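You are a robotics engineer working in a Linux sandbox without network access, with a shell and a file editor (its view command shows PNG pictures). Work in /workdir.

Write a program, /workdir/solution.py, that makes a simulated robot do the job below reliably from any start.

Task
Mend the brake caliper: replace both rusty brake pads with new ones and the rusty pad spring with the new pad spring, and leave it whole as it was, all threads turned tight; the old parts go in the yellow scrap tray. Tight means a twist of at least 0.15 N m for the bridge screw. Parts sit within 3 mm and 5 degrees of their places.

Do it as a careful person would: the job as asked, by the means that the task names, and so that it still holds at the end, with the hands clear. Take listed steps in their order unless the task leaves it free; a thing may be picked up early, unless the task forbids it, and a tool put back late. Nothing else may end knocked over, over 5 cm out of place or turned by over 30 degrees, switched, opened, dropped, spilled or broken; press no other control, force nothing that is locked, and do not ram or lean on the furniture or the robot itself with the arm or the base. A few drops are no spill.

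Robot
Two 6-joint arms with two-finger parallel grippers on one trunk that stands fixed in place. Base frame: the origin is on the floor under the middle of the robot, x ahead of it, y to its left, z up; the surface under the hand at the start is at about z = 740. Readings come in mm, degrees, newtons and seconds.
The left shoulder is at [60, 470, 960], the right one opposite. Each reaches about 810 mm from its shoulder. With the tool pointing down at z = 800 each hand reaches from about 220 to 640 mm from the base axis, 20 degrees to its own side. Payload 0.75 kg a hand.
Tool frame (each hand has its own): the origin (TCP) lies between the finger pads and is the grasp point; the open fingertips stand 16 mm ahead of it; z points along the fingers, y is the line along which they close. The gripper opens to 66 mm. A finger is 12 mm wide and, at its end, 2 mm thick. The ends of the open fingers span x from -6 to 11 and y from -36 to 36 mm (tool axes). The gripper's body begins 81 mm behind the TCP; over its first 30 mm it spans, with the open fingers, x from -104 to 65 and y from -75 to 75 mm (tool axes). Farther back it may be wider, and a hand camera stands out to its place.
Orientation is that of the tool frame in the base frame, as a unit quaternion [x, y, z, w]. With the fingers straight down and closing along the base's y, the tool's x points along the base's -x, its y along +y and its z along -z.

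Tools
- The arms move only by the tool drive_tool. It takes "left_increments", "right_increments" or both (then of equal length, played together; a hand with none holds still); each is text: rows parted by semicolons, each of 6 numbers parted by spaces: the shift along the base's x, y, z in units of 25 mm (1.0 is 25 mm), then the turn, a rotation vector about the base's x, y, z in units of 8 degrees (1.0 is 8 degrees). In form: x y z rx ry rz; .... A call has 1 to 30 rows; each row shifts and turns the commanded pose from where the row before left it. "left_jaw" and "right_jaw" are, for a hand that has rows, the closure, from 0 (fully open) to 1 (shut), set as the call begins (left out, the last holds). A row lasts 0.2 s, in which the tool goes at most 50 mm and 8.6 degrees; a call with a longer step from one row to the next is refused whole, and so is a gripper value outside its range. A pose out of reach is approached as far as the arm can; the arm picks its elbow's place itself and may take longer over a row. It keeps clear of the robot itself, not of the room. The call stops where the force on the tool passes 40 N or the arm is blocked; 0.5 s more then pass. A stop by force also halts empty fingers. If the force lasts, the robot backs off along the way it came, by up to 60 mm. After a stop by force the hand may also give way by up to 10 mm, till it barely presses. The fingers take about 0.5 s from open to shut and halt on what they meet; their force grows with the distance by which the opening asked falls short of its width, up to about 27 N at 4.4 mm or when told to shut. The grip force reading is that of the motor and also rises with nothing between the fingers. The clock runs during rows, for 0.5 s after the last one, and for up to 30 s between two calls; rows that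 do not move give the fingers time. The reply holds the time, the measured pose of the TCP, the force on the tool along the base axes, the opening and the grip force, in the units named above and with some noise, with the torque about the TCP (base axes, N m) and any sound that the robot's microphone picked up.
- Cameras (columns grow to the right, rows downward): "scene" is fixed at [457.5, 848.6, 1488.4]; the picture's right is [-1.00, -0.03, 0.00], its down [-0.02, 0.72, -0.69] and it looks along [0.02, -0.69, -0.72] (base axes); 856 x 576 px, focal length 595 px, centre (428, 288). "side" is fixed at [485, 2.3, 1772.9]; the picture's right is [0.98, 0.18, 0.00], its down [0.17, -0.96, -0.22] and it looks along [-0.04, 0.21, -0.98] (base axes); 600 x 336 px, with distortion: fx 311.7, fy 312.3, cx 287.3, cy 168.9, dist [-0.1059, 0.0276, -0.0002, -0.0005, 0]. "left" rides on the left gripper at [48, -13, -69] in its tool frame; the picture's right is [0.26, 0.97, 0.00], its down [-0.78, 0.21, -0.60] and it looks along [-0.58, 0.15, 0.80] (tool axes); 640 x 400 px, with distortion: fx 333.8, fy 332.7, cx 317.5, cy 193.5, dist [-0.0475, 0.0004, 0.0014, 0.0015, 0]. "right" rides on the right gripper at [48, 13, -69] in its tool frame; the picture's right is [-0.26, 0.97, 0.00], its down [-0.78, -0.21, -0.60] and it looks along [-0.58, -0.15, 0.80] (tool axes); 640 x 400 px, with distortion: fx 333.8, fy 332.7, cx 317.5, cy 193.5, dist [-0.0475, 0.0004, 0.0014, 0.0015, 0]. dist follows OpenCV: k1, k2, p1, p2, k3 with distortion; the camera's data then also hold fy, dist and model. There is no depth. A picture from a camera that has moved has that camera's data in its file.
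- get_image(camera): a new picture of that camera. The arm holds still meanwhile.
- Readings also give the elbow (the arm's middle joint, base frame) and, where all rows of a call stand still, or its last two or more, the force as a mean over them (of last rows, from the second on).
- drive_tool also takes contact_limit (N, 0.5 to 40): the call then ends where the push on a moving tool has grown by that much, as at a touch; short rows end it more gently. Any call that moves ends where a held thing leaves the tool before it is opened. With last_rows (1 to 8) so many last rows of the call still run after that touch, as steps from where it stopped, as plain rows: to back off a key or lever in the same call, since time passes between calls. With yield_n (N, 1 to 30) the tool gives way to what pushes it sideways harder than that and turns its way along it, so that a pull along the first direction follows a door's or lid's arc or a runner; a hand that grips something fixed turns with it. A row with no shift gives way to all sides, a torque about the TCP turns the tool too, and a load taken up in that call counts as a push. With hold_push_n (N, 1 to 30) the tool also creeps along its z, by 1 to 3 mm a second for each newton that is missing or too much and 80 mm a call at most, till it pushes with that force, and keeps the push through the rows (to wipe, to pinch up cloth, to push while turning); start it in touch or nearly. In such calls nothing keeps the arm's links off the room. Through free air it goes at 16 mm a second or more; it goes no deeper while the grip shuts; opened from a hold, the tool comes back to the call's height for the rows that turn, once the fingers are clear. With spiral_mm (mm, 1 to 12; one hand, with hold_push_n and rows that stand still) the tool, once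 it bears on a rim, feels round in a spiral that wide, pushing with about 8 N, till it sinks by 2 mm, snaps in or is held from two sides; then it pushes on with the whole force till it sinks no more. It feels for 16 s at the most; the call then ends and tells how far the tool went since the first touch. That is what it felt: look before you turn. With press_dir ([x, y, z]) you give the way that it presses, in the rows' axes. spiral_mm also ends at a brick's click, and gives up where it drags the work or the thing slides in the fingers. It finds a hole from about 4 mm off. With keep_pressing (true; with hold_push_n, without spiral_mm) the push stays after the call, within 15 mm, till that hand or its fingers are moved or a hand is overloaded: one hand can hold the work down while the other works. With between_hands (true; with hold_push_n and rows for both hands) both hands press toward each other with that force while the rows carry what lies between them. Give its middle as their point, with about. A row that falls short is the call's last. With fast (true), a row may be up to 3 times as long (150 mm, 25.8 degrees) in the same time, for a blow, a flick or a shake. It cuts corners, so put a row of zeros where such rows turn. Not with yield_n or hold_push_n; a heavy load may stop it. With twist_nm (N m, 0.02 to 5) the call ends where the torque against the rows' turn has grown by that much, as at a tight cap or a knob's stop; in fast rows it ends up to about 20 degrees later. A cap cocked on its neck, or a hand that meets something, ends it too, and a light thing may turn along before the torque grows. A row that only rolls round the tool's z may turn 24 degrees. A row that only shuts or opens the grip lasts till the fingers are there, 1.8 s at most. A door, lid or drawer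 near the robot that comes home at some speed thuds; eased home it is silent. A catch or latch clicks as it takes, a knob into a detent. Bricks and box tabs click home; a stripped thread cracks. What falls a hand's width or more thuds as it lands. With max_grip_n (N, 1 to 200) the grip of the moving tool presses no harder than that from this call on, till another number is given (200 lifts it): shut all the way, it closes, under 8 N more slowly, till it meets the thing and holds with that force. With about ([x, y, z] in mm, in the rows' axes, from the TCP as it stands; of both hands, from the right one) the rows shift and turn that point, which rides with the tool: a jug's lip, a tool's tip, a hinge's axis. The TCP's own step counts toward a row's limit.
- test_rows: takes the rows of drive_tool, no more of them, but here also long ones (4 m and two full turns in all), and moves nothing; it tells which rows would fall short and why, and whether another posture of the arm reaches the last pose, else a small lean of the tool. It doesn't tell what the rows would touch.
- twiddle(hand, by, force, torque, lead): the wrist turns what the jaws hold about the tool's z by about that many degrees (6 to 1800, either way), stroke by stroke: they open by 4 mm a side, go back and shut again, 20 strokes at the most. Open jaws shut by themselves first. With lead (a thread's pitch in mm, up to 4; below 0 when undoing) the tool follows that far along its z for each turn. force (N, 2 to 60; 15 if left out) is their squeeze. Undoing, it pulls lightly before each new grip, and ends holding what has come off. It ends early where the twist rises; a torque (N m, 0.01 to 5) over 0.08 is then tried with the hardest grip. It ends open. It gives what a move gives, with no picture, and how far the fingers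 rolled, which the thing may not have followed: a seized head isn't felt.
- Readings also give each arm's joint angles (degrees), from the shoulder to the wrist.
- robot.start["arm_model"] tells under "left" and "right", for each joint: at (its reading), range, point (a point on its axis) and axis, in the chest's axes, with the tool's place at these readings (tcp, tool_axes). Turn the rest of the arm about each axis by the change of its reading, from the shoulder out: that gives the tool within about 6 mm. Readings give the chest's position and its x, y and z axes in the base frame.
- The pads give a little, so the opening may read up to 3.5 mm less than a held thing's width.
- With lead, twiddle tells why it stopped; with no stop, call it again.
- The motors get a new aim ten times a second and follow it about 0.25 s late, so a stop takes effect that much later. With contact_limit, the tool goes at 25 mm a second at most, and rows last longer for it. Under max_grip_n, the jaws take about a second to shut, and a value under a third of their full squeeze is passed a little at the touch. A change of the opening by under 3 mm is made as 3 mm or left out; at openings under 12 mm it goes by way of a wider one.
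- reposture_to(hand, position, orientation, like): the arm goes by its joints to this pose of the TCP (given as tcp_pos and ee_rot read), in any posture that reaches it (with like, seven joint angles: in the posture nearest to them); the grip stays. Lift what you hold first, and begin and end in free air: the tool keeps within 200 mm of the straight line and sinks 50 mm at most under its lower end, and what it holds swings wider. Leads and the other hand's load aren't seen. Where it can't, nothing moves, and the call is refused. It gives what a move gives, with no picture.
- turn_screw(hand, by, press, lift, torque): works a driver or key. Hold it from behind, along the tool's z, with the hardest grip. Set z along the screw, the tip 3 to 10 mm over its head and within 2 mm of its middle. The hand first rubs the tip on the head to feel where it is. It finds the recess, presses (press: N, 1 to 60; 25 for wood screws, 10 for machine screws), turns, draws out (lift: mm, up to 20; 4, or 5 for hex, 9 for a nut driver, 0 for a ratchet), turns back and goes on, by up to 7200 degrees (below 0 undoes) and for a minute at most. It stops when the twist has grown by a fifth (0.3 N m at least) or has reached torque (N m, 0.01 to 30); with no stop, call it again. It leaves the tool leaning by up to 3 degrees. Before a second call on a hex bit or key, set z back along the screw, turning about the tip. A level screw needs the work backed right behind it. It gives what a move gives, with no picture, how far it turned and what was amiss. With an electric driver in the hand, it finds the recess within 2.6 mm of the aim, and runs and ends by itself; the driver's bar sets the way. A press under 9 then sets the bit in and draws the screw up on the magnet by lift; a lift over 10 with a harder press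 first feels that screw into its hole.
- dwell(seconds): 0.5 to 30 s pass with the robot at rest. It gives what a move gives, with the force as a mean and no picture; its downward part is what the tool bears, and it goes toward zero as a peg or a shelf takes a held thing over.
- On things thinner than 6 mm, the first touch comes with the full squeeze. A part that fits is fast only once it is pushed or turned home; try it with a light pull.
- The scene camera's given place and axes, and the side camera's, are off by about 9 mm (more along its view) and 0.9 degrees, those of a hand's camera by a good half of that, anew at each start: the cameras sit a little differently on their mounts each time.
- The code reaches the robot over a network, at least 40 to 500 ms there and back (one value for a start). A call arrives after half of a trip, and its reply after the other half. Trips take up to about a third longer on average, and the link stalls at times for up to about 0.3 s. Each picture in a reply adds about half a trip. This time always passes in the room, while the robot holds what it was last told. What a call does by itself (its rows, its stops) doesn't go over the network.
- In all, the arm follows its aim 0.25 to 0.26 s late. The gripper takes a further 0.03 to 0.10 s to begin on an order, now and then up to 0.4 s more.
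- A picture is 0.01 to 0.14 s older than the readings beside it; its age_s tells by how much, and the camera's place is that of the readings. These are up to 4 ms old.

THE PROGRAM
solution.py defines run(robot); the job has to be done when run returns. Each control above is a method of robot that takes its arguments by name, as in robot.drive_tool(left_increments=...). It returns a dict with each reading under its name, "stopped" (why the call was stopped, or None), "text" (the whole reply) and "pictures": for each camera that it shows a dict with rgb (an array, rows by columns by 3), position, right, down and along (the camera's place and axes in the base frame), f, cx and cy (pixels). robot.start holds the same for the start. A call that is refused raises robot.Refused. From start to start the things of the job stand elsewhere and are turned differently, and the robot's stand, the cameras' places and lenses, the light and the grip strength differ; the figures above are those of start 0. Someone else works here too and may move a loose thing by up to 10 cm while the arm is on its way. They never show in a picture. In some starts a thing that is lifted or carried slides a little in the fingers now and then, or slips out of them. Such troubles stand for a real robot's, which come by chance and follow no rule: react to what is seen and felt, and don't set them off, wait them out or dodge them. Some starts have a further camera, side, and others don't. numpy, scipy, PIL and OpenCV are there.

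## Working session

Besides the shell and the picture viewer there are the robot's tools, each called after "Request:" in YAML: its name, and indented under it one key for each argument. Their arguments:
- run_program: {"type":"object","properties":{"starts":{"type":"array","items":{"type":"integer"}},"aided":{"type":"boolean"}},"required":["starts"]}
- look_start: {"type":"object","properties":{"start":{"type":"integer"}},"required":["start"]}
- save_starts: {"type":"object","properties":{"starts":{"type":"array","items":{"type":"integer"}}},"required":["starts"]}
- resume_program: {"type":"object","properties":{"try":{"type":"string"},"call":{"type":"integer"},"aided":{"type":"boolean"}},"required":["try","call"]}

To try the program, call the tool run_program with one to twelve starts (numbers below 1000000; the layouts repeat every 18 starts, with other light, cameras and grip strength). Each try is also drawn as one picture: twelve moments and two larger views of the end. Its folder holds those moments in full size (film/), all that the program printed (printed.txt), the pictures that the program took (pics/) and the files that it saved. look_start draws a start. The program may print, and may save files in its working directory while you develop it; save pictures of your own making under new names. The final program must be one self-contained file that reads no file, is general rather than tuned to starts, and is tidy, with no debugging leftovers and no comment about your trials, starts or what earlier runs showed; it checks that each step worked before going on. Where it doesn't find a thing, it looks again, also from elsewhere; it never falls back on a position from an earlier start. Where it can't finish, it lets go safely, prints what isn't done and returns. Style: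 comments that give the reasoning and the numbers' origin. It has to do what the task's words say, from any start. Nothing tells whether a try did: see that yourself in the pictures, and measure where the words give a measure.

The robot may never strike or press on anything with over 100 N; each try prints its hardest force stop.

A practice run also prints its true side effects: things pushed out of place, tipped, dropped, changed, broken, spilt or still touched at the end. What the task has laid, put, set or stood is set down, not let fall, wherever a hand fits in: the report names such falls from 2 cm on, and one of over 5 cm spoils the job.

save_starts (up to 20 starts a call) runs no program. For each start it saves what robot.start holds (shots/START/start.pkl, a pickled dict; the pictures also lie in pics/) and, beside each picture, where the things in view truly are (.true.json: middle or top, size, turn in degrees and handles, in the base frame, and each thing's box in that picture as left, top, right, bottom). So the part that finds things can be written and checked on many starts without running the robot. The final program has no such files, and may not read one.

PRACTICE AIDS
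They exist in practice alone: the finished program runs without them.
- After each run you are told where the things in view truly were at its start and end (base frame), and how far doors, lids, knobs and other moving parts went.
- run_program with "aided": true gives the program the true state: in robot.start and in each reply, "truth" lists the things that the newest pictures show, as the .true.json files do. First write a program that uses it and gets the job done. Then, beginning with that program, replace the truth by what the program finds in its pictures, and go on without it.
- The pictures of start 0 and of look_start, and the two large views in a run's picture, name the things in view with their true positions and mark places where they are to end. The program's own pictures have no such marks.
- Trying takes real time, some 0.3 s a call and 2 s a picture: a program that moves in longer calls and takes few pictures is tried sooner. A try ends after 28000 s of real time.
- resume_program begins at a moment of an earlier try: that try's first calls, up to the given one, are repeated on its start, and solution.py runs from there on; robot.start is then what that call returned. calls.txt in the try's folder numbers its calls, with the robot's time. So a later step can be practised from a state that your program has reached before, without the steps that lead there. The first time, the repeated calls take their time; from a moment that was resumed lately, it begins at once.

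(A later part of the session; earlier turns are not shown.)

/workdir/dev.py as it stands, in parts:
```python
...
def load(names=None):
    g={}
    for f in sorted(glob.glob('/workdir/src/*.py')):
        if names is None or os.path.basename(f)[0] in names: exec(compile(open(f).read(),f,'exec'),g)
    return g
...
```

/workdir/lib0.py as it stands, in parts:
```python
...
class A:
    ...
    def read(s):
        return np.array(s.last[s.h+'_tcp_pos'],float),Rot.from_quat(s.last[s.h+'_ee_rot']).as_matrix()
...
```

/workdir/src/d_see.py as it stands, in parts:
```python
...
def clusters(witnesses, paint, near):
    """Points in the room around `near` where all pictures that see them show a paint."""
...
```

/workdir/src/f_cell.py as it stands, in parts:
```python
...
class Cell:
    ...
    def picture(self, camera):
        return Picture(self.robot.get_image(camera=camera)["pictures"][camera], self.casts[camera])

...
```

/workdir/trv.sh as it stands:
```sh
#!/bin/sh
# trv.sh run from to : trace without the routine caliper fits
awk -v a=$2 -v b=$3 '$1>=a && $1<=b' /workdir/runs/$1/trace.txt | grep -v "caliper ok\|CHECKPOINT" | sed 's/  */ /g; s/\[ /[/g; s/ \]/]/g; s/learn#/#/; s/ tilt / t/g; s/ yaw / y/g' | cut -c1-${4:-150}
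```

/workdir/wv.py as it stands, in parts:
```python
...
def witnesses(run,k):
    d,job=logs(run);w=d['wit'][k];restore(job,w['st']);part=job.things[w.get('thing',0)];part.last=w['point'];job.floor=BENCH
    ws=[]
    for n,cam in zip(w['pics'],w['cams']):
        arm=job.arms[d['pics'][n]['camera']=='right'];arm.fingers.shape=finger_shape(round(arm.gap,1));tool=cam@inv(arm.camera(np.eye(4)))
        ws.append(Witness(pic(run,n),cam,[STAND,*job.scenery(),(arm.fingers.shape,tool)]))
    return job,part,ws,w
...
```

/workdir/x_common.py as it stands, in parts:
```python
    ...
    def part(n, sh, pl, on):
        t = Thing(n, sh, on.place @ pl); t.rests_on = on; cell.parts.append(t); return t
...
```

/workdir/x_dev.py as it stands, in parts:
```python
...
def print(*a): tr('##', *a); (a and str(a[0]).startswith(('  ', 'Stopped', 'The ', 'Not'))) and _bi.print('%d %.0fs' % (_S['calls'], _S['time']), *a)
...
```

Request:
run_program:
  starts: [0,2,15,7,4,8,11,14]
  aided: true

```text
start 0: the program ran to its end; ended at 1734 s after 777 calls; force stops 0; side effects: none; picture: runs/032_start0/film.png
truly, at the start (base frame, mm): new brake pad middle [498.0, -110.0, 776.0], turned -90.0 degrees; new brake pad middle [552.0, -110.0, 776.0], turned -90.0 degrees; new pad spring middle [417.0, -27.0, 746.0], turned 41.0 degrees; pad bridge middle [475.0, 150.0, 844.0], turned -90.0 degrees; bridge screw middle [475.0, 206.0, 843.0], turned -90.0 degrees; bridge screw middle [475.0, 94.0, 843.0], turned -90.0 degrees; rusty brake pad middle [456.0, 150.0, 816.0], turned -90.0 degrees; rusty brake pad middle [493.0, 150.0, 816.0], turned 90.0 degrees; rusty pad spring middle [475.0, 150.0, 836.0], turned -90.0 degrees; scrap top [485.0, 430.0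, 744.0], turned -88.0 degrees; green t-handle hex key middle [320.0, -164.0, 800.0], turned -180.0 degrees; yellow scrap tray middle [485.0, 430.0, 760.0], turned -88.0 degrees
truly, at the end (base frame, mm): new brake pad middle [494.0, 150.0, 816.0], turned 90.0 degrees; new brake pad middle [457.0, 151.0, 816.0], turned -90.0 degrees; new pad spring middle [416.0, -23.0, 746.0], turned 41.0 degrees; pad bridge middle [351.0, 148.0, 748.0], turned -91.0 degrees; bridge screw middle [351.0, 204.0, 756.0], turned 44.0 degrees; bridge screw middle [350.0, 92.0, 756.0], turned 96.0 degrees; rusty brake pad middle [536.0, 396.0, 776.0], turned -88.0 degrees; rusty brake pad middle [469.0, 465.0, 776.0], turned 172.0 degrees; rusty pad spring middle [455.0, 392.0, 750.0], turned -108.0 degrees; scrap top [485.0, 430.0, 744.0], turned -88.0 degrees; green t-handle hex key middle [320.0, -164.0, 800.0], turned -180.0 degrees; yellow scrap tray middle [485.0, 430.0, 760.0], turned -88.0 degrees
553 1167s   the new spring slipped out of the fingers; trying again
631 1382s   the new spring is not where it was; trying again
655 1444s   the new spring is not where it was; trying again
678 1496s   the new spring is not where it was; trying again
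701 1553s   the new spring is not where it was; trying again
724 1609s   the new spring is not where it was; trying again
747 1660s   the new spring is not where it was; trying again
775 1725s Stopped, since the new spring is not where it was. Not done: fit the new spring; put the bridge back; drop the first screw into its hole; drop the second screw into its hole; tighten the first screw; tighten the second screw.
calls 777 pics 164 sim 1734s real 1186s cpu 167s

start 2: the program ran to its end; ended at 1937 s after 967 calls; force stops 0; side effects: none; picture: runs/032_start2/film.png
truly, at the start (base frame, mm): new brake pad middle [498.0, -210.0, 776.0], turned -90.0 degrees; new brake pad middle [552.0, -210.0, 776.0], turned -90.0 degrees; new pad spring middle [699.0, -262.0, 746.0], turned -103.0 degrees; pad bridge middle [475.0, 50.0, 844.0], turned -90.0 degrees; bridge screw middle [475.0, 106.0, 843.0], turned -90.0 degrees; bridge screw middle [475.0, -6.0, 843.0], turned -90.0 degrees; rusty brake pad middle [456.0, 50.0, 816.0], turned -90.0 degrees; rusty brake pad middle [494.0, 50.0, 816.0], turned 90.0 degrees; rusty pad spring middle [475.0, 50.0, 836.0], turned -90.0 degrees; scrap top [485.0, 330.0, 744.0], turned -88.0 degrees; yellow scrap tray middle [485.0, 330.0, 760.0], turned -88.0 degrees; green t-handle hex key middle [320.0, -264.0, 800.0], turned -180.0 degrees
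truly, at the end (base frame, mm): new brake pad middle [457.0, 49.0, 816.0], turned -90.0 degrees; new brake pad middle [493.0, 51.0, 816.0], turned 90.0 degrees; new pad spring middle [416.0, -128.0, 746.0], turned -90.0 degrees; pad bridge middle [345.0, 271.0, 748.0], turned -70.0 degrees; bridge screw middle [325.0, 324.0, 756.0], turned 60.0 degrees; bridge screw middle [364.0, 219.0, 756.0], turned 113.0 degrees; rusty brake pad middle [509.0, 404.0, 776.0], turned 7.0 degrees; rusty brake pad middle [440.0, 291.0, 776.0], turned -88.0 degrees; rusty pad spring middle [519.0, 313.0, 750.0], turned -108.0 degrees; scrap top [485.0, 330.0, 744.0], turned -88.0 degrees; green t-handle hex key middle [320.0, -264.0, 800.0], turned -180.0 degrees; yellow scrap tray middle [485.0, 330.0, 760.0], turned -88.0 degrees
746 1542s   the new spring slipped out of the fingers; trying again
916 1853s   no good grip on the new spring; trying again
955 1910s   no hand can put the new spring on the bench; trying again
955 1910s   no hand can put the new spring on the bench; trying again
955 1910s   no hand can put the new spring on the bench; trying again
955 1910s   no hand can put the new spring on the bench; trying again
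955 1910s   no hand can put the new spring on the bench; trying again
955 1910s Stopped, since no hand can put the new spring on the bench. Not done: fit the new spring; put the bridge back; drop the first screw into its hole; drop the second screw into its hole; tighten the first screw; tighten the second screw.
955 1910s   no hand can put the new spring on the bench
calls 967 pics 151 sim 1937s real 1226s cpu 121s

start 15: the program ran to its end; ended at 2865 s after 1516 calls; force stops 0; side effects: none; picture: runs/032_start15/film.png
truly, at the start (base frame, mm): new brake pad middle [548.0, -160.0, 776.0], turned -90.0 degrees; new brake pad middle [602.0, -160.0, 776.0], turned -90.0 degrees; new pad spring middle [456.0, -286.0, 746.0], turned 57.0 degrees; pad bridge middle [525.0, 100.0, 844.0], turned -90.0 degrees; bridge screw middle [525.0, 156.0, 843.0], turned -90.0 degrees; bridge screw middle [525.0, 44.0, 843.0], turned -90.0 degrees; rusty brake pad middle [506.0, 100.0, 816.0], turned -90.0 degrees; rusty brake pad middle [544.0, 100.0, 816.0], turned 90.0 degrees; rusty pad spring middle [525.0, 100.0, 836.0], turned -90.0 degrees; scrap top [535.0, 380.0, 744.0], turned -88.0 degrees; green t-handle hex key middle [370.0, -214.0, 800.0], turned -180.0 degrees
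truly, at the end (base frame, mm): new brake pad middle [544.0, 99.0, 816.0], turned 90.0 degrees; new brake pad middle [507.0, 99.0, 816.0], turned -90.0 degrees; new pad spring middle [526.0, 99.0, 836.0], turned -90.0 degrees; pad bridge middle [525.0, 100.0, 844.0], turned 90.0 degrees; bridge screw middle [525.0, 44.0, 843.0], turned 159.0 degrees; bridge screw middle [525.0, 156.0, 843.0], turned -178.0 degrees; rusty brake pad middle [584.0, 417.0, 776.0], turned 92.0 degrees; rusty brake pad middle [502.0, 433.0, 776.0], turned 52.0 degrees; rusty pad spring middle [508.0, 341.0, 750.0], turned -108.0 degrees; scrap top [535.0, 380.0, 744.0], turned -88.0 degrees; green t-handle hex key middle [370.0, -214.0, 800.0], turned -180.0 degrees; yellow scrap tray middle [535.0, 380.0, 760.0], turned -88.0 degrees
609 1232s   the new pad slipped out of the fingers; trying again
695 1408s   the new spring slipped out of the fingers; trying again
718 1466s   the new spring is not where it was; trying again
754 1547s   the new spring slipped out of the fingers; trying again
1135 2240s   the first screw took up to 0.20 N m
1514 2856s   the second screw took up to 0.16 N m
1514 2856s Not done: the twist on the second screw read too low.
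calls 1516 pics 185 sim 2865s real 1707s cpu 145s

start 7: the program ran to its end; ended at 2720 s after 1300 calls; force stops 0; side effects: none; picture: runs/032_start7/film.png
truly, at the start (base frame, mm): new brake pad middle [498.0, -210.0, 776.0], turned -90.0 degrees; new brake pad middle [552.0, -210.0, 776.0], turned -90.0 degrees; new pad spring middle [375.0, 91.0, 746.0], turned 59.0 degrees; pad bridge middle [475.0, 50.0, 844.0], turned -90.0 degrees; bridge screw middle [475.0, 106.0, 843.0], turned -90.0 degrees; bridge screw middle [475.0, -6.0, 843.0], turned -90.0 degrees; rusty brake pad middle [456.0, 50.0, 816.0], turned -90.0 degrees; rusty brake pad middle [494.0, 50.0, 816.0], turned 90.0 degrees; rusty pad spring middle [475.0, 50.0, 836.0], turned -90.0 degrees; scrap top [485.0, 330.0, 744.0], turned -88.0 degrees; green t-handle hex key middle [320.0, -264.0, 800.0], turned -180.0 degrees; yellow scrap tray middle [485.0, 330.0, 760.0], turned -88.0 degrees; caliper leaflet middle [729.0, -30.0, 873.0], turned -96.0 degrees
truly, at the end (base frame, mm): new brake pad middle [494.0, 50.0, 816.0], turned 90.0 degrees; new brake pad middle [457.0, 49.0, 816.0], turned -90.0 degrees; new pad spring middle [476.0, 49.0, 836.0], turned 90.0 degrees; pad bridge middle [475.0, 50.0, 844.0], turned -90.0 degrees; bridge screw middle [475.0, 106.0, 843.0], turned -8.0 degrees; bridge screw middle [475.0, -6.0, 843.0], turned -59.0 degrees; rusty brake pad middle [536.0, 295.0, 776.0], turned -87.0 degrees; rusty brake pad middle [474.0, 273.0, 776.0], turned 33.0 degrees; rusty pad spring middle [452.0, 344.0, 750.0], turned -108.0 degrees; scrap top [486.0, 330.0, 744.0], turned -88.0 degrees; green t-handle hex key middle [320.0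, -264.0, 800.0], turned -180.0 degrees; yellow scrap tray middle [486.0, 330.0, 760.0], turned -88.0 degrees
1014 2154s   the first screw took up to 0.26 N m
1298 2709s   the second screw took up to 0.30 N m
1298 2709s The caliper is mended.
calls 1300 pics 148 sim 2720s real 1533s cpu 93s

start 4: the program ran to its end; ended at 3099 s after 1398 calls; force stops 0; side effects: none; picture: runs/032_start4/film.png
truly, at the start (base frame, mm): new brake pad middle [498.0, -210.0, 776.0], turned -90.0 degrees; new brake pad middle [552.0, -210.0, 776.0], turned -90.0 degrees; new pad spring middle [430.0, -100.0, 746.0], turned 155.0 degrees; pad bridge middle [475.0, 50.0, 844.0], turned -90.0 degrees; bridge screw middle [475.0, 106.0, 843.0], turned -90.0 degrees; bridge screw middle [475.0, -6.0, 843.0], turned -90.0 degrees; rusty brake pad middle [456.0, 50.0, 816.0], turned -90.0 degrees; rusty brake pad middle [494.0, 50.0, 816.0], turned 90.0 degrees; rusty pad spring middle [475.0, 50.0, 836.0], turned -90.0 degrees; scrap top [485.0, 330.0, 744.0], turned -88.0 degrees; green t-handle hex key middle [320.0, -264.0, 800.0], turned -180.0 degrees; yellow scrap tray middle [485.0, 330.0, 760.0], turned -88.0 degrees
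truly, at the end (base frame, mm): new brake pad middle [493.0, 49.0, 816.0], turned 90.0 degrees; new brake pad middle [457.0, 50.0, 816.0], turned -90.0 degrees; new pad spring middle [475.0, 49.0, 836.0], turned -90.0 degrees; pad bridge middle [475.0, 50.0, 844.0], turned -90.0 degrees; bridge screw middle [475.0, 106.0, 843.0], turned 26.0 degrees; rusty brake pad middle [440.0, 291.0, 776.0], turned -87.0 degrees; rusty brake pad middle [452.0, 383.0, 776.0], turned 53.0 degrees; rusty pad spring middle [522.0, 363.0, 750.0], turned -88.0 degrees; scrap top [486.0, 330.0, 744.0], turned -88.0 degrees; green t-handle hex key middle [320.0, -264.0, 800.0], turned -180.0 degrees; yellow scrap tray middle [486.0, 330.0, 760.0], turned -88.0 degrees
1056 2407s   the first screw took up to 0.28 N m
1396 3086s   the second screw took up to 0.25 N m
1396 3086s The caliper is mended.
calls 1398 pics 153 sim 3099s real 1699s cpu 104s

start 8: the program ran to its end; ended at 2375 s after 1318 calls; force stops 0; side effects: none; picture: runs/032_start8/film.png
truly, at the start (base frame, mm): new brake pad middle [498.0, -210.0, 776.0], turned -90.0 degrees; new brake pad middle [552.0, -210.0, 776.0], turned -90.0 degrees; new pad spring middle [415.0, -166.0, 746.0], turned 22.0 degrees; pad bridge middle [475.0, 50.0, 844.0], turned -90.0 degrees; bridge screw middle [475.0, 106.0, 843.0], turned -90.0 degrees; bridge screw middle [475.0, -6.0, 843.0], turned -90.0 degrees; rusty brake pad middle [456.0, 50.0, 816.0], turned -90.0 degrees; rusty brake pad middle [494.0, 50.0, 816.0], turned 90.0 degrees; rusty pad spring middle [475.0, 50.0, 836.0], turned -90.0 degrees; scrap top [485.0, 330.0, 744.0], turned -88.0 degrees; green t-handle hex key middle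 [320.0, -264.0, 800.0], turned -180.0 degrees; yellow scrap tray middle [485.0, 330.0, 760.0], turned -88.0 degrees; caliper leaflet middle [743.0, 10.0, 873.0], turned -93.0 degrees
truly, at the end (base frame, mm): new brake pad middle [494.0, 49.0, 816.0], turned 90.0 degrees; new brake pad middle [457.0, 49.0, 816.0], turned -90.0 degrees; new pad spring middle [476.0, 49.0, 836.0], turned 90.0 degrees; pad bridge middle [475.0, 50.0, 844.0], turned -90.0 degrees; bridge screw middle [475.0, 106.0, 843.0], turned -1.0 degrees; bridge screw middle [475.0, -6.0, 843.0], turned -30.0 degrees; rusty brake pad middle [536.0, 298.0, 776.0], turned -88.0 degrees; rusty brake pad middle [506.0, 293.0, 776.0], turned -89.0 degrees; rusty pad spring middle [455.0, 346.0, 750.0], turned -108.0 degrees; scrap top [485.0, 330.0, 744.0], turned -88.0 degrees; green t-handle hex key middle [320.0, -264.0, 800.0], turned -180.0 degrees; yellow scrap tray middle [485.0, 330.0, 760.0], turned -88.0 degrees
1043 1920s   the first screw took up to 0.25 N m
1316 2363s   the second screw took up to 0.21 N m
1316 2363s The caliper is mended.
calls 1318 pics 147 sim 2375s real 1478s cpu 115s

start 11: the program ran to its end; ended at 1615 s after 721 calls; force stops 4, the hardest at 40 N; side effects: none; picture: runs/032_start11/film.png
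truly, at the start (base frame, mm): new brake pad middle [498.0, -310.0, 776.0], turned -90.0 degrees; new brake pad middle [552.0, -310.0, 776.0], turned -90.0 degrees; new pad spring middle [348.0, -5.0, 746.0], turned 63.0 degrees; pad bridge middle [475.0, -50.0, 844.0], turned -90.0 degrees; bridge screw middle [475.0, 6.0, 843.0], turned -90.0 degrees; bridge screw middle [475.0, -106.0, 843.0], turned -90.0 degrees; rusty brake pad middle [456.0, -50.0, 816.0], turned -90.0 degrees; rusty brake pad middle [494.0, -50.0, 816.0], turned 90.0 degrees; rusty pad spring middle [475.0, -50.0, 836.0], turned -90.0 degrees; scrap top [485.0, 230.0, 744.0], turned -88.0 degrees; green t-handle hex key middle [320.0, -364.0, 800.0], turned -180.0 degrees; yellow scrap tray middle [485.0, 230.0, 760.0], turned -88.0 degrees
truly, at the end (base frame, mm): new brake pad middle [498.0, -310.0, 776.0], turned -90.0 degrees; new brake pad middle [552.0, -310.0, 776.0], turned -90.0 degrees; new pad spring middle [348.0, -5.0, 746.0], turned 63.0 degrees; pad bridge middle [376.0, -171.0, 748.0], turned 110.0 degrees; bridge screw middle [396.0, -222.0, 756.0], turned -47.0 degrees; bridge screw middle [357.0, -117.0, 756.0], turned -46.0 degrees; rusty brake pad middle [453.0, -47.0, 857.0], turned -93.0 degrees; rusty brake pad middle [494.0, -50.0, 816.0], turned 90.0 degrees; rusty pad spring middle [474.0, -51.0, 845.0], turned -90.0 degrees; scrap top [485.0, 230.0, 744.0], turned -88.0 degrees; green t-handle hex key middle [320.0, -364.0, 800.0], turned -180.0 degrees; yellow scrap tray middle [485.0, 230.0, 760.0], turned -88.0 degrees
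378 801s   the bridge was not between the fingers; trying again
523 1111s   the left arm was stopped on its way: stopped in row 17 (left hand): the force on the tool passed its limit at 40 N (the readings are from after the stop); the commanded pose is now the measured one; trying again
525 1114s   the left arm was stopped on its way: stopped in row 4 (left hand): the force on the tool passed its limit at 40 N (the readings are from after the stop); the commanded pose is now the measured one; trying again
527 1117s   the left arm was stopped on its way: stopped in row 4 (left hand): the force on the tool passed its limit at 40 N (the readings are from after the stop); the commanded pose is now the measured one; trying again
529 1120s   the left arm was stopped on its way: stopped in row 4 (left hand): the force on the tool passed its limit at 40 N (the readings are from after the stop); the commanded pose is now the measured one; trying again
532 1139s   the rusty spring slipped out of the fingers; trying again
624 1362s   the rusty spring was not between the fingers; trying again
692 1536s   the rusty spring is not where it was; trying again
719 1602s Stopped, since the rusty spring is not where it was. Not done: scrap the rusty spring; scrap the first rusty pad; scrap the second rusty pad; fit the first new pad; fit the second new pad; fit the new spring; put the bridge back; drop the first screw into its hole; drop the second screw into its hole; tighten the first screw; tighten the second screw.
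calls 721 pics 125 sim 1615s real 1069s cpu 153s

start 14: the program ran to its end; ended at 2552 s after 1387 calls; force stops 0; side effects: none; picture: runs/032_start14/film.png
truly, at the start (base frame, mm): new brake pad middle [548.0, -360.0, 776.0], turned -90.0 degrees; new brake pad middle [602.0, -360.0, 776.0], turned -90.0 degrees; new pad spring middle [347.0, -152.0, 746.0], turned -110.0 degrees; pad bridge middle [525.0, -100.0, 844.0], turned -90.0 degrees; bridge screw middle [525.0, -44.0, 843.0], turned -90.0 degrees; bridge screw middle [525.0, -156.0, 843.0], turned -90.0 degrees; rusty brake pad middle [506.0, -100.0, 816.0], turned -90.0 degrees; rusty brake pad middle [544.0, -100.0, 816.0], turned 90.0 degrees; rusty pad spring middle [525.0, -100.0, 836.0], turned -90.0 degrees; scrap top [535.0, 180.0, 744.0], turned -88.0 degrees; green t-handle hex key middle [370.0, -414.0, 800.0], turned -180.0 degrees; yellow scrap tray middle [535.0, 180.0, 760.0], turned -88.0 degrees
truly, at the end (base frame, mm): new brake pad middle [543.0, -100.0, 816.0], turned 90.0 degrees; new brake pad middle [506.0, -99.0, 816.0], turned -90.0 degrees; new pad spring middle [523.0, -100.0, 836.0], turned -90.0 degrees; pad bridge middle [525.0, -100.0, 844.0], turned -90.0 degrees; bridge screw middle [525.0, -44.0, 843.0], turned -67.0 degrees; bridge screw middle [525.0, -156.0, 843.0], turned 78.0 degrees; rusty brake pad middle [551.0, 216.0, 776.0], turned -88.0 degrees; rusty brake pad middle [521.0, 125.0, 776.0], turned 152.0 degrees; rusty pad spring middle [502.0, 213.0, 750.0], turned 92.0 degrees; scrap top [535.0, 180.0, 744.0], turned -88.0 degrees; green t-handle hex key middle [370.0, -414.0, 800.0], turned -180.0 degrees
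492 1000s   the rusty pad is not where it was; trying again
705 1374s   the new spring is not where it was; trying again
1180 2157s   the first screw took up to 0.20 N m
1385 2542s   the second screw took up to 0.21 N m
1385 2542s The caliper is mended.
calls 1387 pics 172 sim 2552s real 1534s cpu 115s
```

```bash
cd /workdir && ./trv.sh 032_start11 365 385 160; echo ...; ./trv.sh 032_start11 485 560 160 | grep -v REPLY | cut -c1-150; ls runs/032_start11/pics | head -3; ls runs/032_start11/film
```

```text
 365 786 #57 p47 r bridge ok 104/1.00 d 0.1/0.1 at [0. 0. 104.] y0 t0 ERR [0. 0. 0.] y0 t0
 369 790 settle True 3 [-0.3 -0.1 1.3 -0.2 0.6 -0.1]
 370 790 #59 p48 r bridge ok 110/0.98 d 0.1/0.1 at [0.1 0. 104.] y0 t0 ERR [0.1 0. 0.] y0 t0
 375 796 settle False 4 [-3.4 -0.6 -6.6 -0.3 0.3 0.1]
 376 797 shut 0.0 force 18
 378 801 ## the bridge was not between the fingers; trying again
 378 801 whereabouts bridge [473. -51.7 836.]
...
 485 1014 settle True 0 [-0.2 -0.8 -0.9 -0.2 0.1 -0.]
 486 1016 shut 25.2 force 24
 487 1018 settle True 0 [0.8 -0.6 3.6 0.4 -0.4 -0.2]
 488 1018 #84 p67 r bridge ok 77/0.90 d 1.0/0.8 at [-0.1 1.4 130.8] y-180 t2 ERR [-0.1 0.4 0.8] y0 t1
 488 1018 set_down None [370. -175. 740.] 20
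 492 1037 #85 p68 r bridge ok 79/0.90 d 0.5/0.2 at [-103.9 -127.9 32.2] y21 t0 ERR [0.1 -0.9 -0.8] y1 t2
 494 1039 settle True 0 [2.6 -0.3 1.3 -0.2 -0.2 -0.1]
 496 1042 release at [-100. -120.2 6.8] y20 t1 ERR [4. 6.8 -26.2] y0 t2 lead [-0.4 1.9 -0. 0.3 -0.2 -0.3]
 500 1047 ## scrap the rusty spring
 502 1054 #86 p69 r scrap tray ok 134/0.84 d 0.8/0.3 at [9.6 280.4 20.6] y2 t0 ERR [-0.4 0.4 0.6] y-0 t0
 502 1054 pick rusty spring left w 20 x0.0 lean 45 [-63. 70. 34. 43. 60. 100.] at [0. -0. 96.3] y-0 t0 ERR [0. -0. 0.3] y0 t0
 511 1084 #88 p70 l rusty spring ok 34/0.67 d 0.2/0.0 at [0. -0. 96.3] y-0 t0 ERR [0. -0. 0.3] y-0 t0
 514 1088 #90 p71 l rusty spring NO 21/0.50 d 0.0/0.0 at [0. -0. 96.3] y-0 t0 ERR [0. -0. 0.3] y-0 t0
 515 1091 settle True 0 [0.8 -0.2 0.2 0.1 0.4 -0.1]
 516 1091 #92 p72 l rusty spring NO 15/0.42 d 0.0/0.0 at [0. -0. 96.3] y-0 t0 ERR [0. -0. 0.3] y-0 t0
 517 1093 settle True 0 [-0.2 0.6 0.2 0.2 0. 0.4]
 518 1094 shut 23.8 force 24
 520 1098 settle True 1 [1.6 0.1 -2.5 -0.6 -1. -0.]
 521 1098 #93 p73 l rusty spring NO 23/0.30 d 0.0/0.0 at [-0.9 -0.9 127.4] y-0 t1 ERR [-1.9 0.1 21.4] y-0 t67
 521 1098 refit [0. -0. 0. 0. 0. 0.] gap 23.8
 523 1111 ## the left arm was stopped on its way: stopped in row 17 (left hand): the force on the tool passed its limit at 40 N (the readings are from
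 523 1111 aside left rel [0.7 0. -0.7] tip [0.8 0. 6.2] w 20 to [320. 175. 740.] up [0. 0. 1.] lean 45
 523 1111 set_down None [320. 175. 740.] 180
 525 1114 ## the left arm was stopped on its way: stopped in row 4 (left hand): the force on the tool passed its limit at 40 N (the readings are from 
 525 1114 aside left rel [0.7 0. -0.7] tip [0.8 0. 6.2] w 20 to [320. 175. 740.] up [0. 0. 1.] lean 45
 525 1114 set_down None [320. 175. 740.] 180
 527 1117 ## the left arm was stopped on its way: stopped in row 4 (left hand): the force on the tool passed its limit at 40 N (the readings are from 
 527 1117 aside left rel [0.7 0. -0.7] tip [0.8 0. 6.2] w 20 to [320. 175. 740.] up [0. 0. 1.] lean 45
 527 1117 set_down None [320. 175. 740.] 180
 529 1120 ## the left arm was stopped on its way: stopped in row 4 (left hand): the force on the tool passed its limit at 40 N (the readings are from 
 529 1120 aside left rel [0.7 0. -0.7] tip [0.8 0. 6.2] w 20 to [320. 175. 740.] up [0. 0. 1.] lean 45
 529 1120 set_down None [320. 175. 740.] 180
 532 1139 ## the rusty spring slipped out of the fingers; trying again
 532 1139 whereabouts rusty spring [323.5 175. 768.4]
 547 1172 wit#1 [448.5 -17.5 860.7] up [0.6 0.7 -0.4]
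 549 1183 #94 p77 l rusty spring NO 4/0.24 d 0.0/0.0 at [-30.3 34. 118.3] y-111 t113 ERR [-27.3 35. 15.3] y70 t54
 551 1187 #95 p78 l rusty spring NO 9/0.19 d 0.0/0.0 at [-30.3 34. 118.3] y-111 t113 ERR [-27.3 35. 15.3] y70 t54
 555 1197 whereabouts rusty spring [470. -268. 750.]
000_left.json
000_left.png
000_right.json
00_0s.png
01_55s.png
02_105s.png
03_157s.png
04_244s.png
05_382s.png
06_529s.png
07_700s.png
08_867s.png
09_1083s.png
10_1339s.png
11_1615s.png
```

```bash
cd /workdir && ./trv.sh 032_start0 535 660 150 | grep -v REPLY
```

```text
 536 1144 #140 p98 l new pad ok 114/0.91 d 0.9/0.9 at [18.3 -0.4 75.9] y-180 t1 ERR [-0.7 -0.4 -0.1] y0 t0
 536 1144 ## fit the new spring
 536 1144 pick new spring left w 20 x0.0 lean 15 [-56. 68. 46. 5. 49. -11.] at [-59.1 -176.6 7.] y131 t0 ERR [-1.1 0.4 1.] y0 t0
 540 1151 #141 p99 l new spring ok 148/0.98 d 0.8/0.1 at [-58.6 -176.4 6.9] y131 t0 ERR [-0.6 0.6 0.9] y0 t0
 542 1153 #142 p100 l new spring ok 172/0.97 d 0.3/0.1 at [-58.4 -176.4 7.] y132 t0 ERR [-0.4 0.6 1.] y1 t0
 546 1158 settle True 3 [-0.7 0.2 -1.1 0.5 0.2 -0.6]
 547 1158 #143 p101 l new spring ok 150/0.94 d 0.5/0.2 at [-58.3 -176.4 7.1] y132 t0 ERR [-0.3 0.6 1.1] y1 t0
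 550 1162 settle True 2 [-0.1 -0.1 -0.9 0.4 0.2 0.2]
 551 1163 shut 19.7 force 27
 553 1167 ## the new spring slipped out of the fingers; trying again
 553 1167 whereabouts new spring [414.7 -28.2 763.6]
 566 1195 wit#0
 569 1214 whereabouts new spring [338. -552. 750.]
 585 1250 wit#1
 592 1275 whereabouts new spring [774. -548. 750.]
 605 1302 wit#2
 605 1302 whereabouts new spring [830. 384. 750.]
 621 1351 wit#3 [767.2 438.7 849.6] up [-0.2 -0.9 0.5] [853.1 203. 776.5] up [-0.3 -0.8 0.6]
 623 1366 #144 p117 l new spring ok 59/0.72 d 2.6/9.9 at [304.9 285.3 113.1] y-110 t58 ERR [363.9 458.3 107.1] y-61 t0
 625 1370 #145 p118 l new spring NO 38/0.57 d 0.0/0.0 at [304.9 285.3 113.1] y-110 t58 ERR [363.9 458.3 107.1] y-61 t0
 625 1370 located True None [-0. -0.8 0.5] at [304.9 285.3 113.1] y-110 t58 ERR [363.9 458.3 107.1] y-61 t0
 625 1370 aside left rel [0. 1. 0.2] tip [0. -4.1 6.9] w 37.3 to [320. 300. 768.3] up [0. -0.7 0.7] lean 55
 625 1370 pick new spring left w 37.3 x2.0 lean 43 [0. 66. 39. -19. 35. -149.] at [304.9 285.3 113.1] y-110 t58 ERR [363.9 458.3 107.1] y-61 t0
 629 1380 #146 p119 l new spring NO 24/0.42 d 0.0/0.0 at [304.9 285.3 113.1] y-110 t58 ERR [363.9 458.3 107.1] y-61 t0
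 631 1382 #147 p120 l new spring NO 65/0.53 d 0.0/0.0 at [304.9 285.3 113.1] y-110 t58 ERR [363.9 458.3 107.1] y-61 t0
 631 1382 ## the new spring is not where it was; trying again
 631 1382 whereabouts new spring [767.7 438. 849.9]
 645 1414 wit#4 [767.4 440.7 849.9] up [-0.2 -0.8 0.6] [753.8 711.8 839.7] up [0.8 0.1 0.6] [772.8 354.3 898.9] up [0.5 -0.6 -0.7]
 647 1430 #148 p124 l new spring ok 64/0.77 d 1.0/10.4 at [304.4 289.3 113.5] y-99 t57 ERR [363.4 462.3 107.5] y-50 t0
 649 1435 #149 p125 l new spring ok 52/0.73 d 1.2/0.1 at [305.4 289.3 113.1] y-99 t57 ERR [364.4 462.3 107.1] y-50 t0
 649 1435 located True None [-0.1 -0.8 0.5] at [305.4 289.3 113.1] y-99 t57 ERR [364.4 462.3 107.1] y-50 t0
 649 1435 aside left rel [0. 1. 0.2] tip [0. -4.1 6.9] w 37.3 to [345. 300. 768.3] up [0. -0.7 0.7] lean 55
 649 1435 pick new spring left w 37.3 x2.0 lean 43 [-3. 64. 40. 2. 30. 6.] at [305.4 289.3 113.1] y-99 t57 ERR [364.4 462.3 107.1] y-50 t0
 653 1442 #150 p126 l new spring NO 43/0.42 d 0.0/0.0 at [305.4 289.3 113.1] y-99 t57 ERR [364.4 462.3 107.1] y-50 t0
 655 1444 #151 p127 l new spring NO 28/0.22 d 0.0/0.0 at [305.4 289.3 113.1] y-99 t57 ERR [364.4 462.3 107.1] y-50 t0
 655 1444 ## the new spring is not where it was; trying again
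 655 1444 whereabouts new spring [767.8 441.2 849.9]
```

```bash
cd /workdir && cat > wv2.py <<'EOF'
# wv2.py run:wit : whole witness pictures with steel gain
from wv import *
run,k=sys.argv[1].split(':');job,part,ws,w=witnesses(run,int(k))
print(clusters(ws,part.paint,part.last)[:6])
cv2.imwrite('v/wv.png',cv2.resize(np.vstack([np.hstack([np.uint8(x.picture.rgb[...,::-1]) for x in ws]),np.hstack([cv2.cvtColor(np.uint8(255*x.gain[part.paint].clip(0,1)),cv2.COLOR_GRAY2BGR) for x in ws])]),None,fx=.7,fy=.7,interpolation=cv2.INTER_AREA))
EOF
python3 wv2.py 032_start0:0
```

```text
[[ 324.72   13.78  904.  ]
 [ 252.72    1.78  838.  ]
 [ 468.72   67.78  796.  ]
 [ 510.72 -124.22  766.  ]
 [ 318.72  -34.22  742.  ]
 [ 414.72  -16.22  742.  ]]
```

View /workdir/v/wv.png

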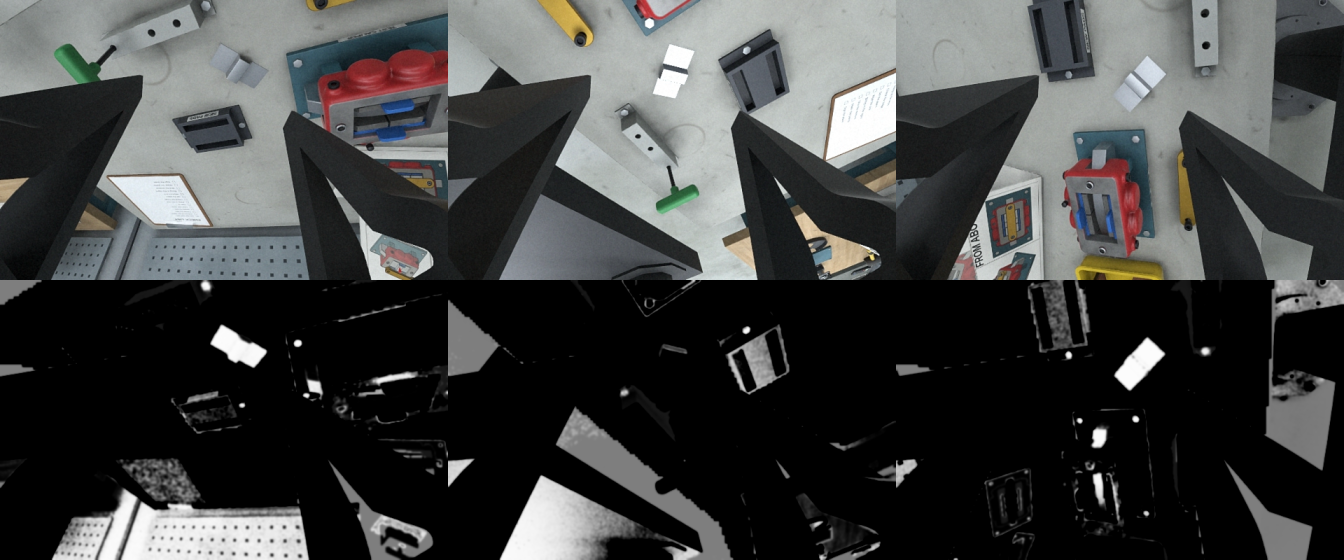

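```bash
cd /workdir && ./trv.sh 032_start2 715 960 150 | grep -v "REPLY\|settle\|spring ok" | head -50; echo; ./trv.sh 032_start2 925 955 150 | grep "spring ok"
```

```text
 718 1483 #151 p102 l new pad ok 85/0.95 d 0.6/0.4 at [-18.3 -0.5 76.2] y-0 t0 ERR [-0.3 0.5 0.2] y-0 t0
 720 1489 #152 p103 l new pad ok 60/0.89 d 0.1/0.4 at [-18.4 -0.5 76.1] y-0 t0 ERR [-0.4 0.5 0.1] y-0 t0
 720 1489 ## fit the new spring
 720 1489 pick new spring right w 20 x0.0 lean 35 [26. 74. 40. -35. 41. -124.] at [226.7 -311.4 6.2] y167 t0 ERR [2.7 0.6 0.2] y0 t0
 741 1534 shut 20.1 force 21
 744 1537 set_down None [420. -125. 740.] 140
 746 1542 ## the new spring slipped out of the fingers; trying again
 746 1542 whereabouts new spring [687.2 -253.6 810.6]
 760 1576 wit#0 [624.8 -219.5 752.9] up [-0. -0. -1.] [624.8 -219.5 752.9] up [-0. -0. -1.] [840.7 -487.5 877.4] up [-0.9 0.4 0.3]
 765 1598 located True None [-0. 0. -1.] at [147.2 -271.8 6.8] y166 t180 ERR [2.2 0.2 0.8] y0 t180
 765 1598 aside right rel [0. 0.3 0.9] tip [0. -7.3 10.7] w 37.3 to [420. -150. 752.6] up [0. 0. -1.] lean 20
 765 1598 pick new spring right w 37.3 x2.0 lean 20 [18. 70. 43. 17. 57. 111.] at [147.2 -271.8 6.8] y166 t180 ERR [2.2 0.2 0.8] y0 t180
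 781 1624 shut 37.1 force 21
 783 1628 aside right rel [0. 0.3 0.9] tip [-0.1 -7.7 11.1] w 37.3 to [420. -150. 752.6] up [0. 0. -1.] lean 20
 783 1628 set_down None [420. -150. 752.6] 20
 791 1653 release at [-56.6 -198.2 6.3] y21 t179 ERR [-0.6 1.8 -29.7] y-0 t179 lead [-0.5 1.7 0.7 -0.1 -0.5 0.5]
 795 1659 aside right rel [0. 0. 1.] tip [0. -9. 11.] w 37.3 to [420. -150. 752.6] up [0. 0. -1.] lean 0
 795 1659 pick new spring right w 37.3 x2.0 lean 0 [45. 54. 74. -3. 52. -68.] at [-56.7 -198.3 6.9] y21 t180 ERR [-0.7 1.7 -29.1] y-0 t179
 806 1677 shut 37.4 force 21
 808 1681 aside right rel [0. 0. 1.] tip [-0.1 -9. 10.7] w 37.3 to [420. -125. 752.6] up [0. 0. -1.] lean 0
 808 1681 set_down None [420. -125. 752.6] -160
 815 1699 release at [-55.1 -176.6 6.1] y-160 t179 ERR [1.9 -3.6 -25.9] y0 t177 lead [0.4 1.7 0.1 -0.2 -0.7 0.2]
 819 1705 aside right rel [0. 0. 1.] tip [0. 9. 11.] w 37.3 to [420. -125. 752.6] up [0. 0. -1.] lean 0
 819 1705 pick new spring right w 37.3 x2.0 lean 0 [46. 57. 68. -3. 55. -66.] at [-55.1 -176.7 7.] y-160 t180 ERR [1.9 -3.7 -25.] y0 t177
 831 1727 shut 37.4 force 21
 833 1731 aside right rel [0. -0. 1.] tip [0.2 7.4 10.3] w 37.3 to [420. -125. 752.6] up [0. 0. -1.] lean 1
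 833 1731 set_down None [420. -125. 752.6] -160
 839 1740 release at [-56.1 -176.4 6.6] y-160 t180 ERR [1.9 0.6 -26.4] y-0 t180 lead [0. 1.1 0.7 -0.2 -0.4 -0.2]
 843 1746 aside right rel [0. 0. 1.] tip [0. 9. 11.] w 37.3 to [420. -125. 752.6] up [0. 0. -1.] lean 0
 843 1746 pick new spring right w 37.3 x2.0 lean 0 [46. 57. 68. -3. 55. -65.] at [-56.1 -176.4 7.] y-160 t180 ERR [1.9 0.6 -26.] y-0 t180
 855 1762 shut 37.4 force 21
 857 1766 aside right rel [0. -0. 1.] tip [0.1 9.1 11.7] w 37.3 to [420. -125. 752.6] up [0. 0. -1.] lean 0
 857 1766 set_down None [420. -125. 752.6] 180
 862 1775 release at [-56.2 -177. 5.3] y-180 t179 ERR [3.8 1. -24.7] y0 t179 lead [0. 1.9 0.2 0. -0.1 -0.3]
 867 1782 aside right rel [0. 0. 1.] tip [0. 9. 11.] w 37.3 to [420. -125. 752.6] up [0. 0. -1.] lean 0
 867 1782 pick new spring right w 37.3 x2.0 lean 0 [46. 57. 67. -3. 55. -46.] at [-56.3 -177. 7.] y-180 t180 ERR [3.7 1. -23.] y0 t179
 877 1796 shut 37.4 force 21
 879 1801 aside right rel [0. 0. 1.] tip [0.1 7.6 10.8] w 37.3 to [420. -125. 752.6] up [0. 0. -1.] lean 1
 879 1801 set_down None [420. -125. 752.6] 180
 886 1810 release at [-56.5 -176.6 5.7] y-180 t180 ERR [2.5 3.4 -26.3] y0 t179 lead [-0.2 1.8 0.5 0. -0.6 0.1]
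 890 1816 aside right rel [0. 0. 1.] tip [0. 9. 11.] w 37.3 to [420. -125. 752.6] up [0. 0. -1.] lean 0
 890 1816 pick new spring right w 37.3 x2.0 lean 0 [46. 57. 67. -3. 55. -46.] at [-56.6 -176.7 7.] y-180 t180 ERR [2.4 3.3 -25.] y0 t179
 904 1834 shut 37.4 force 21
 906 1839 aside right rel [0. -0. 1.] tip [0.2 7.7 11.] w 37.3 to [420. -125. 752.6] up [0. 0. -1.] lean 1
 906 1839 set_down None [420. -125. 752.6] 180
 912 1848 release at [-55.8 -175.8 5.] y-180 t179 ERR [3.2 3.2 -24.] y0 t179 lead [0.1 1.7 0.7 -0.1 -0.3 0.2]
 916 1853 ## no good grip on the new spring; trying again
 916 1853 aside right rel [0. 0. 1.] tip [0. 9. 11.] w 37.3 to [420. -125. 752.6] up [0. 0. -1.] lean 0
 916 1853 pick new spring right w 37.3 x2.0 lean 0 [46. 57. 67. -3. 55. -46.] at [-55.9 -175.8 7.] y-180 t180 ERR [3.1 3.2 -22.] y0 t179
 931 1873 shut 37.1 force 21

 927 1866 #191 p145 r new spring ok 136/0.98 d 0.1/0.1 at [-55.8 -177.4 7.] y-180 t180 ERR [1.2 -0.4 1.] y0 t180
 933 1877 #192 p146 r new spring ok 120/0.98 d 0.8/0.3 at [-57.6 -178.7 69.8] y-179 t180 ERR [0.4 -0.7 -0.2] y-0 t180
 935 1880 #193 p147 r new spring ok 128/0.96 d 0.2/0.1 at [-57.7 -178.8 32.5] y180 t180 ERR [0.3 0.2 0.5] y-0 t180
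 946 1896 #194 p148 r new spring ok 106/0.99 d 0.9/0.0 at [-57.8 -181. 6.9] y-180 t180 ERR [1.2 0. 0.9] y0 t180
 948 1898 #195 p149 r new spring ok 128/0.98 d 0.2/0.0 at [-57.8 -181.1 6.9] y-180 t180 ERR [1.2 -0.1 0.9] y0 t180
 950 1900 #196 p150 r new spring ok 135/0.97 d 0.1/0.0 at [-57.8 -181.1 7.] y-180 t180 ERR [1.2 -0.1 1.] y0 t180
 955 1910 #197 p151 r new spring ok 130/0.97 d 1.7/0.3 at [-59.1 -179.7 70.1] y-180 t180 ERR [0.9 0.3 0.1] y0 t180
```

```bash
cd /workdir && for r in runs/032_start{15,7,4,8,14} runs/025_start{1,3,5,9,10,16}; do echo $r $(grep -m1 " shut 25" $r/trace.txt | awk '{print "F="$6}') $(awk '/tighten the/{f=1} f&&/spinner/{printf "| %s lean %s: ", $4,$5} f&&/ twist /{printf "%s ", $4}' $r/trace.txt); done; ./trv.sh 032_start15 1270 1516 100 | grep "stroke\|twist\|shut" | awk '{$1="";$2="";printf "%s;", $0}' | cut -c1-2200
```

```text
runs/032_start15 F=22 | left lean 0: 0.02 0.15 0.20 0.00 0.18 0.18 | left lean 30: 0.11 0.00 0.03 0.07 0.16 0.00 0.00 0.00 0.15 0.00 Not
runs/032_start7 F=33 | left lean 0: 0.05 0.24 0.25 0.26 | right lean 25: 0.02 0.30 0.21 0.00 0.22
runs/032_start4 F=33 | left lean 0: 0.04 0.28 0.25 0.28 | right lean 20: 0.00 0.25 0.24 0.19
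runs/032_start8 F=27 | left lean 0: 0.05 0.25 0.22 0.21 | right lean 25: 0.11 0.15 0.15 0.21
runs/032_start14 F=25 | right lean 25: 0.06 0.16 0.00 0.19 0.20 | right lean 0: 0.18 0.21 0.00 0.14 0.20
runs/025_start1 F=29 | right lean 0: 0.21 0.20 0.22 | right lean 0: 0.07 0.21 0.20 0.00 0.19
runs/025_start3 F=33 | left lean 0: 0.03 0.23 0.26 0.19 | right lean 25: 0.04 0.19 0.22 0.00 0.20
runs/025_start5 F=23 | left lean 20: 0.12 0.00 0.15 0.16 0.09 0.00 0.12 0.16 0.15 0.15 | right lean 0: 0.16 0.13 0.11 0.14 0.16 0.17 Not
runs/025_start9 F=31 | right lean 25: 0.14 0.19 0.00 0.16 0.00 0.20 | right lean 0: 0.19 0.23 0.00 0.22
runs/025_start10 F=24 | right lean 20: 0.04 0.10 0.13 0.15 0.12 0.00 0.00 0.11 0.12 0.15 | left lean 0: 0.18 0.17 0.00 0.00 0.17 Not
runs/025_start16 F=29 | left lean 20: 0.00 0.17 0.18 0.10 0.17 | right lean 0: 0.05 0.20 0.21 0.00 0.23
  stroke ok gap 11.9 flats None rise 1.4;  shut 12.2 force 22;  stroke ok gap 12.2 flats None rise 1.1;  shut 10.4 force 22;  stroke ok gap 10.4 flats 0.6 rise 0.8;  twist 0.11;  shut 0.0 force 16;  stroke MISS gap 0.0 flats 0 rise 0.8;  twist 0.00;  shut 10.7 force 22;  stroke ok gap 10.7 flats -0.6 rise 0.7;  twist 0.03;  shut 10.7 force 22;  stroke MISS gap 0.0 flats 0.6 rise 0.7;  twist 0.07;  shut 10.7 force 22;  stroke ok gap 11.0 flats 0 rise 0.3;  twist 0.16;  shut 11.9 force 22;  stroke MISS gap 0.0 flats -0.6 rise 0.3;  twist 0.00;  shut 10.4 force 22;  stroke MISS gap 0.0 flats 0.6 rise 0.2;  twist 0.00;  shut 0.0 force 17;  stroke MISS gap 0.0 flats 0 rise 0.1;  twist 0.00;  shut 11.0 force 22;  stroke ok gap 11.0 flats -0.6 rise 0.1;  twist 0.15;  shut 11.9 force 22;  stroke MISS gap 0.0 flats 0.6 rise 0.1;  twist 0.00;  ## Not done: the twist on the second screw read too low.;
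```

```bash
cd /workdir && python3 - <<'EOF'
import pickle,numpy as np
for run in ['032_start15','032_start14','032_start4','032_start8']:
    d=pickle.load(open('runs/%s/fits.pkl'%run,'rb'))
    tr=open('runs/%s/trace.txt'%run).read().split('\n')
    c0=int([l for l in tr if 'tighten the first' in l][0].split()[0])
    if run=='032_start15': print([t for t in d['fits'][-1]['truth'] if 'screw' in t['name']][0])
    seen=set();out=[]
    for f in d['fits']:
        if f['call']>c0 and f['pic'] not in seen:
            seen.add(f['pic']);s=sorted([t for t in f['truth'] if 'screw' in t['name']],key=lambda t:t['centre'][1])
            out.append('%d:'%f['call']+'/'.join('%d,%d'%(t['centre'][2]-843,t['yaw']) for t in s))
    print(run,' '.join(out[-22:]))
    print([ (l.split()[0],l.split()[-1]) for l in tr if ' twist ' in l and '##' not in l])
EOF
ls runs/032_start15; tail -5 runs/032_start15/calls.txt | cut -c1-200
```

```text
{'name': 'bridge screw', 'centre': [525.0, 44.0, 843.0], 'size': [13.0, 13.0, 33.0], 'yaw': 159.0, 'tilt': 0, 'foot_top_z': [827.0, 860.0]}
032_start15 933:8,155/6,-74 944:8,155/5,-34 955:8,155/4,9 965:8,155/2,67 977:8,155/1,124 1013:8,155/0,-167 1081:8,155/0,-176 1138:8,155/0,-178 1140:8,155/0,-178 1144:8,155/0,-178 1165:7,-175/0,-178 1192:6,-144/0,-178 1216:4,-113/0,-178 1234:3,-79/0,-178 1261:2,-57/0,-178 1281:1,-44/0,-178 1326:1,-90/0,-178 1380:0,165/0,-178 1428:0,160/0,-178 1446:0,160/0,-178 1463:0,160/0,-178 1511:0,159/0,-178
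[('1004', '0.02'), ('1037', '0.15'), ('1061', '0.20'), ('1084', '0.00'), ('1109', '0.18'), ('1133', '0.18'), ('1309', '0.11'), ('1329', '0.00'), ('1352', '0.03'), ('1382', '0.07'), ('1409', '0.16'), ('1430', '0.00'), ('1450', '0.00'), ('1466', '0.00'), ('1493', '0.15'), ('1513', '0.00')]
032_start14 905:8,80/7,-6 927:8,80/6,53 955:8,80/5,114 971:8,80/4,173 987:8,80/3,-130 999:8,80/2,134 1010:8,80/2,33 1018:8,80/2,102 1037:8,80/2,-90 1079:8,80/0,-58 1123:8,80/0,-66 1183:8,80/0,-67 1185:8,80/0,-67 1191:8,80/0,-67 1200:7,133/0,-67 1209:6,175/0,-67 1218:5,-144/0,-67 1227:4,-101/0,-67 1238:2,-47/0,-67 1250:1,-5/0,-67 1260:0,89/0,-67 1329:0,80/0,-67
[('1061', '0.06'), ('1105', '0.16'), ('1128', '0.00'), ('1152', '0.19'), ('1178', '0.20'), ('1284', '0.18'), ('1314', '0.21'), ('1332', '0.00'), ('1356', '0.14'), ('1383', '0.20')]
032_start4 854:8,-148/8,51 857:8,-148/8,51 860:8,-148/8,51 871:8,-148/7,88 886:8,-148/6,129 901:8,-148/5,175 915:8,-148/4,-146 929:8,-148/2,-105 939:8,-148/1,-50 977:8,-148/0,37 1063:8,-148/0,26 1066:8,-148/0,26 1071:8,-148/0,26 1099:7,-158/0,26 1134:5,178/0,26 1169:4,167/0,26 1203:3,164/0,26 1238:1,154/0,26 1265:0,-153/0,26 1282:0,-153/0,26 1315:0,-158/0,26
[('964', '0.04'), ('1002', '0.28'), ('1029', '0.25'), ('1054', '0.28'), ('1284', '0.00'), ('1339', '0.25'), ('1366', '0.24'), ('1394', '0.19')]
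032_start8 853:8,5/8,35 856:8,5/8,35 859:8,5/8,35 873:8,5/7,76 883:8,5/6,120 895:8,5/5,163 905:8,5/4,-158 918:8,5/2,-116 927:8,5/1,-75 964:8,5/0,8 1050:8,5/0,-2 1053:8,5/0,-2 1057:8,5/0,-2 1081:7,9/0,-2 1108:6,10/0,-2 1130:4,10/0,-2 1153:3,8/0,-2 1181:2,19/0,-2 1200:1,19/0,-2 1225:0,-27/0,-2
[('955', '0.05'), ('990', '0.25'), ('1015', '0.22'), ('1041', '0.21'), ('1228', '0.11'), ('1254', '0.15'), ('1284', '0.15'), ('1314', '0.21')]
calls.txt
ck00.pkl
ck01.pkl
ck02.pkl
ck03.pkl
ck04.pkl
ck05.pkl
ck06.pkl
ck07.pkl
ck08.pkl
ck09.pkl
ck10.pkl
ck11.pkl
ck12.pkl
ck13.pkl
ck14.pkl
film
film.png
fits.pkl
pics
printed.txt
solution.py
start.pkl
trace.txt
1512 2852.5 s drive_tool
1513 2854.2 s drive_tool
1514 2855.8 s drive_tool
1515 2862.5 s drive_tool
1516 2865.3 s drive_tool
```

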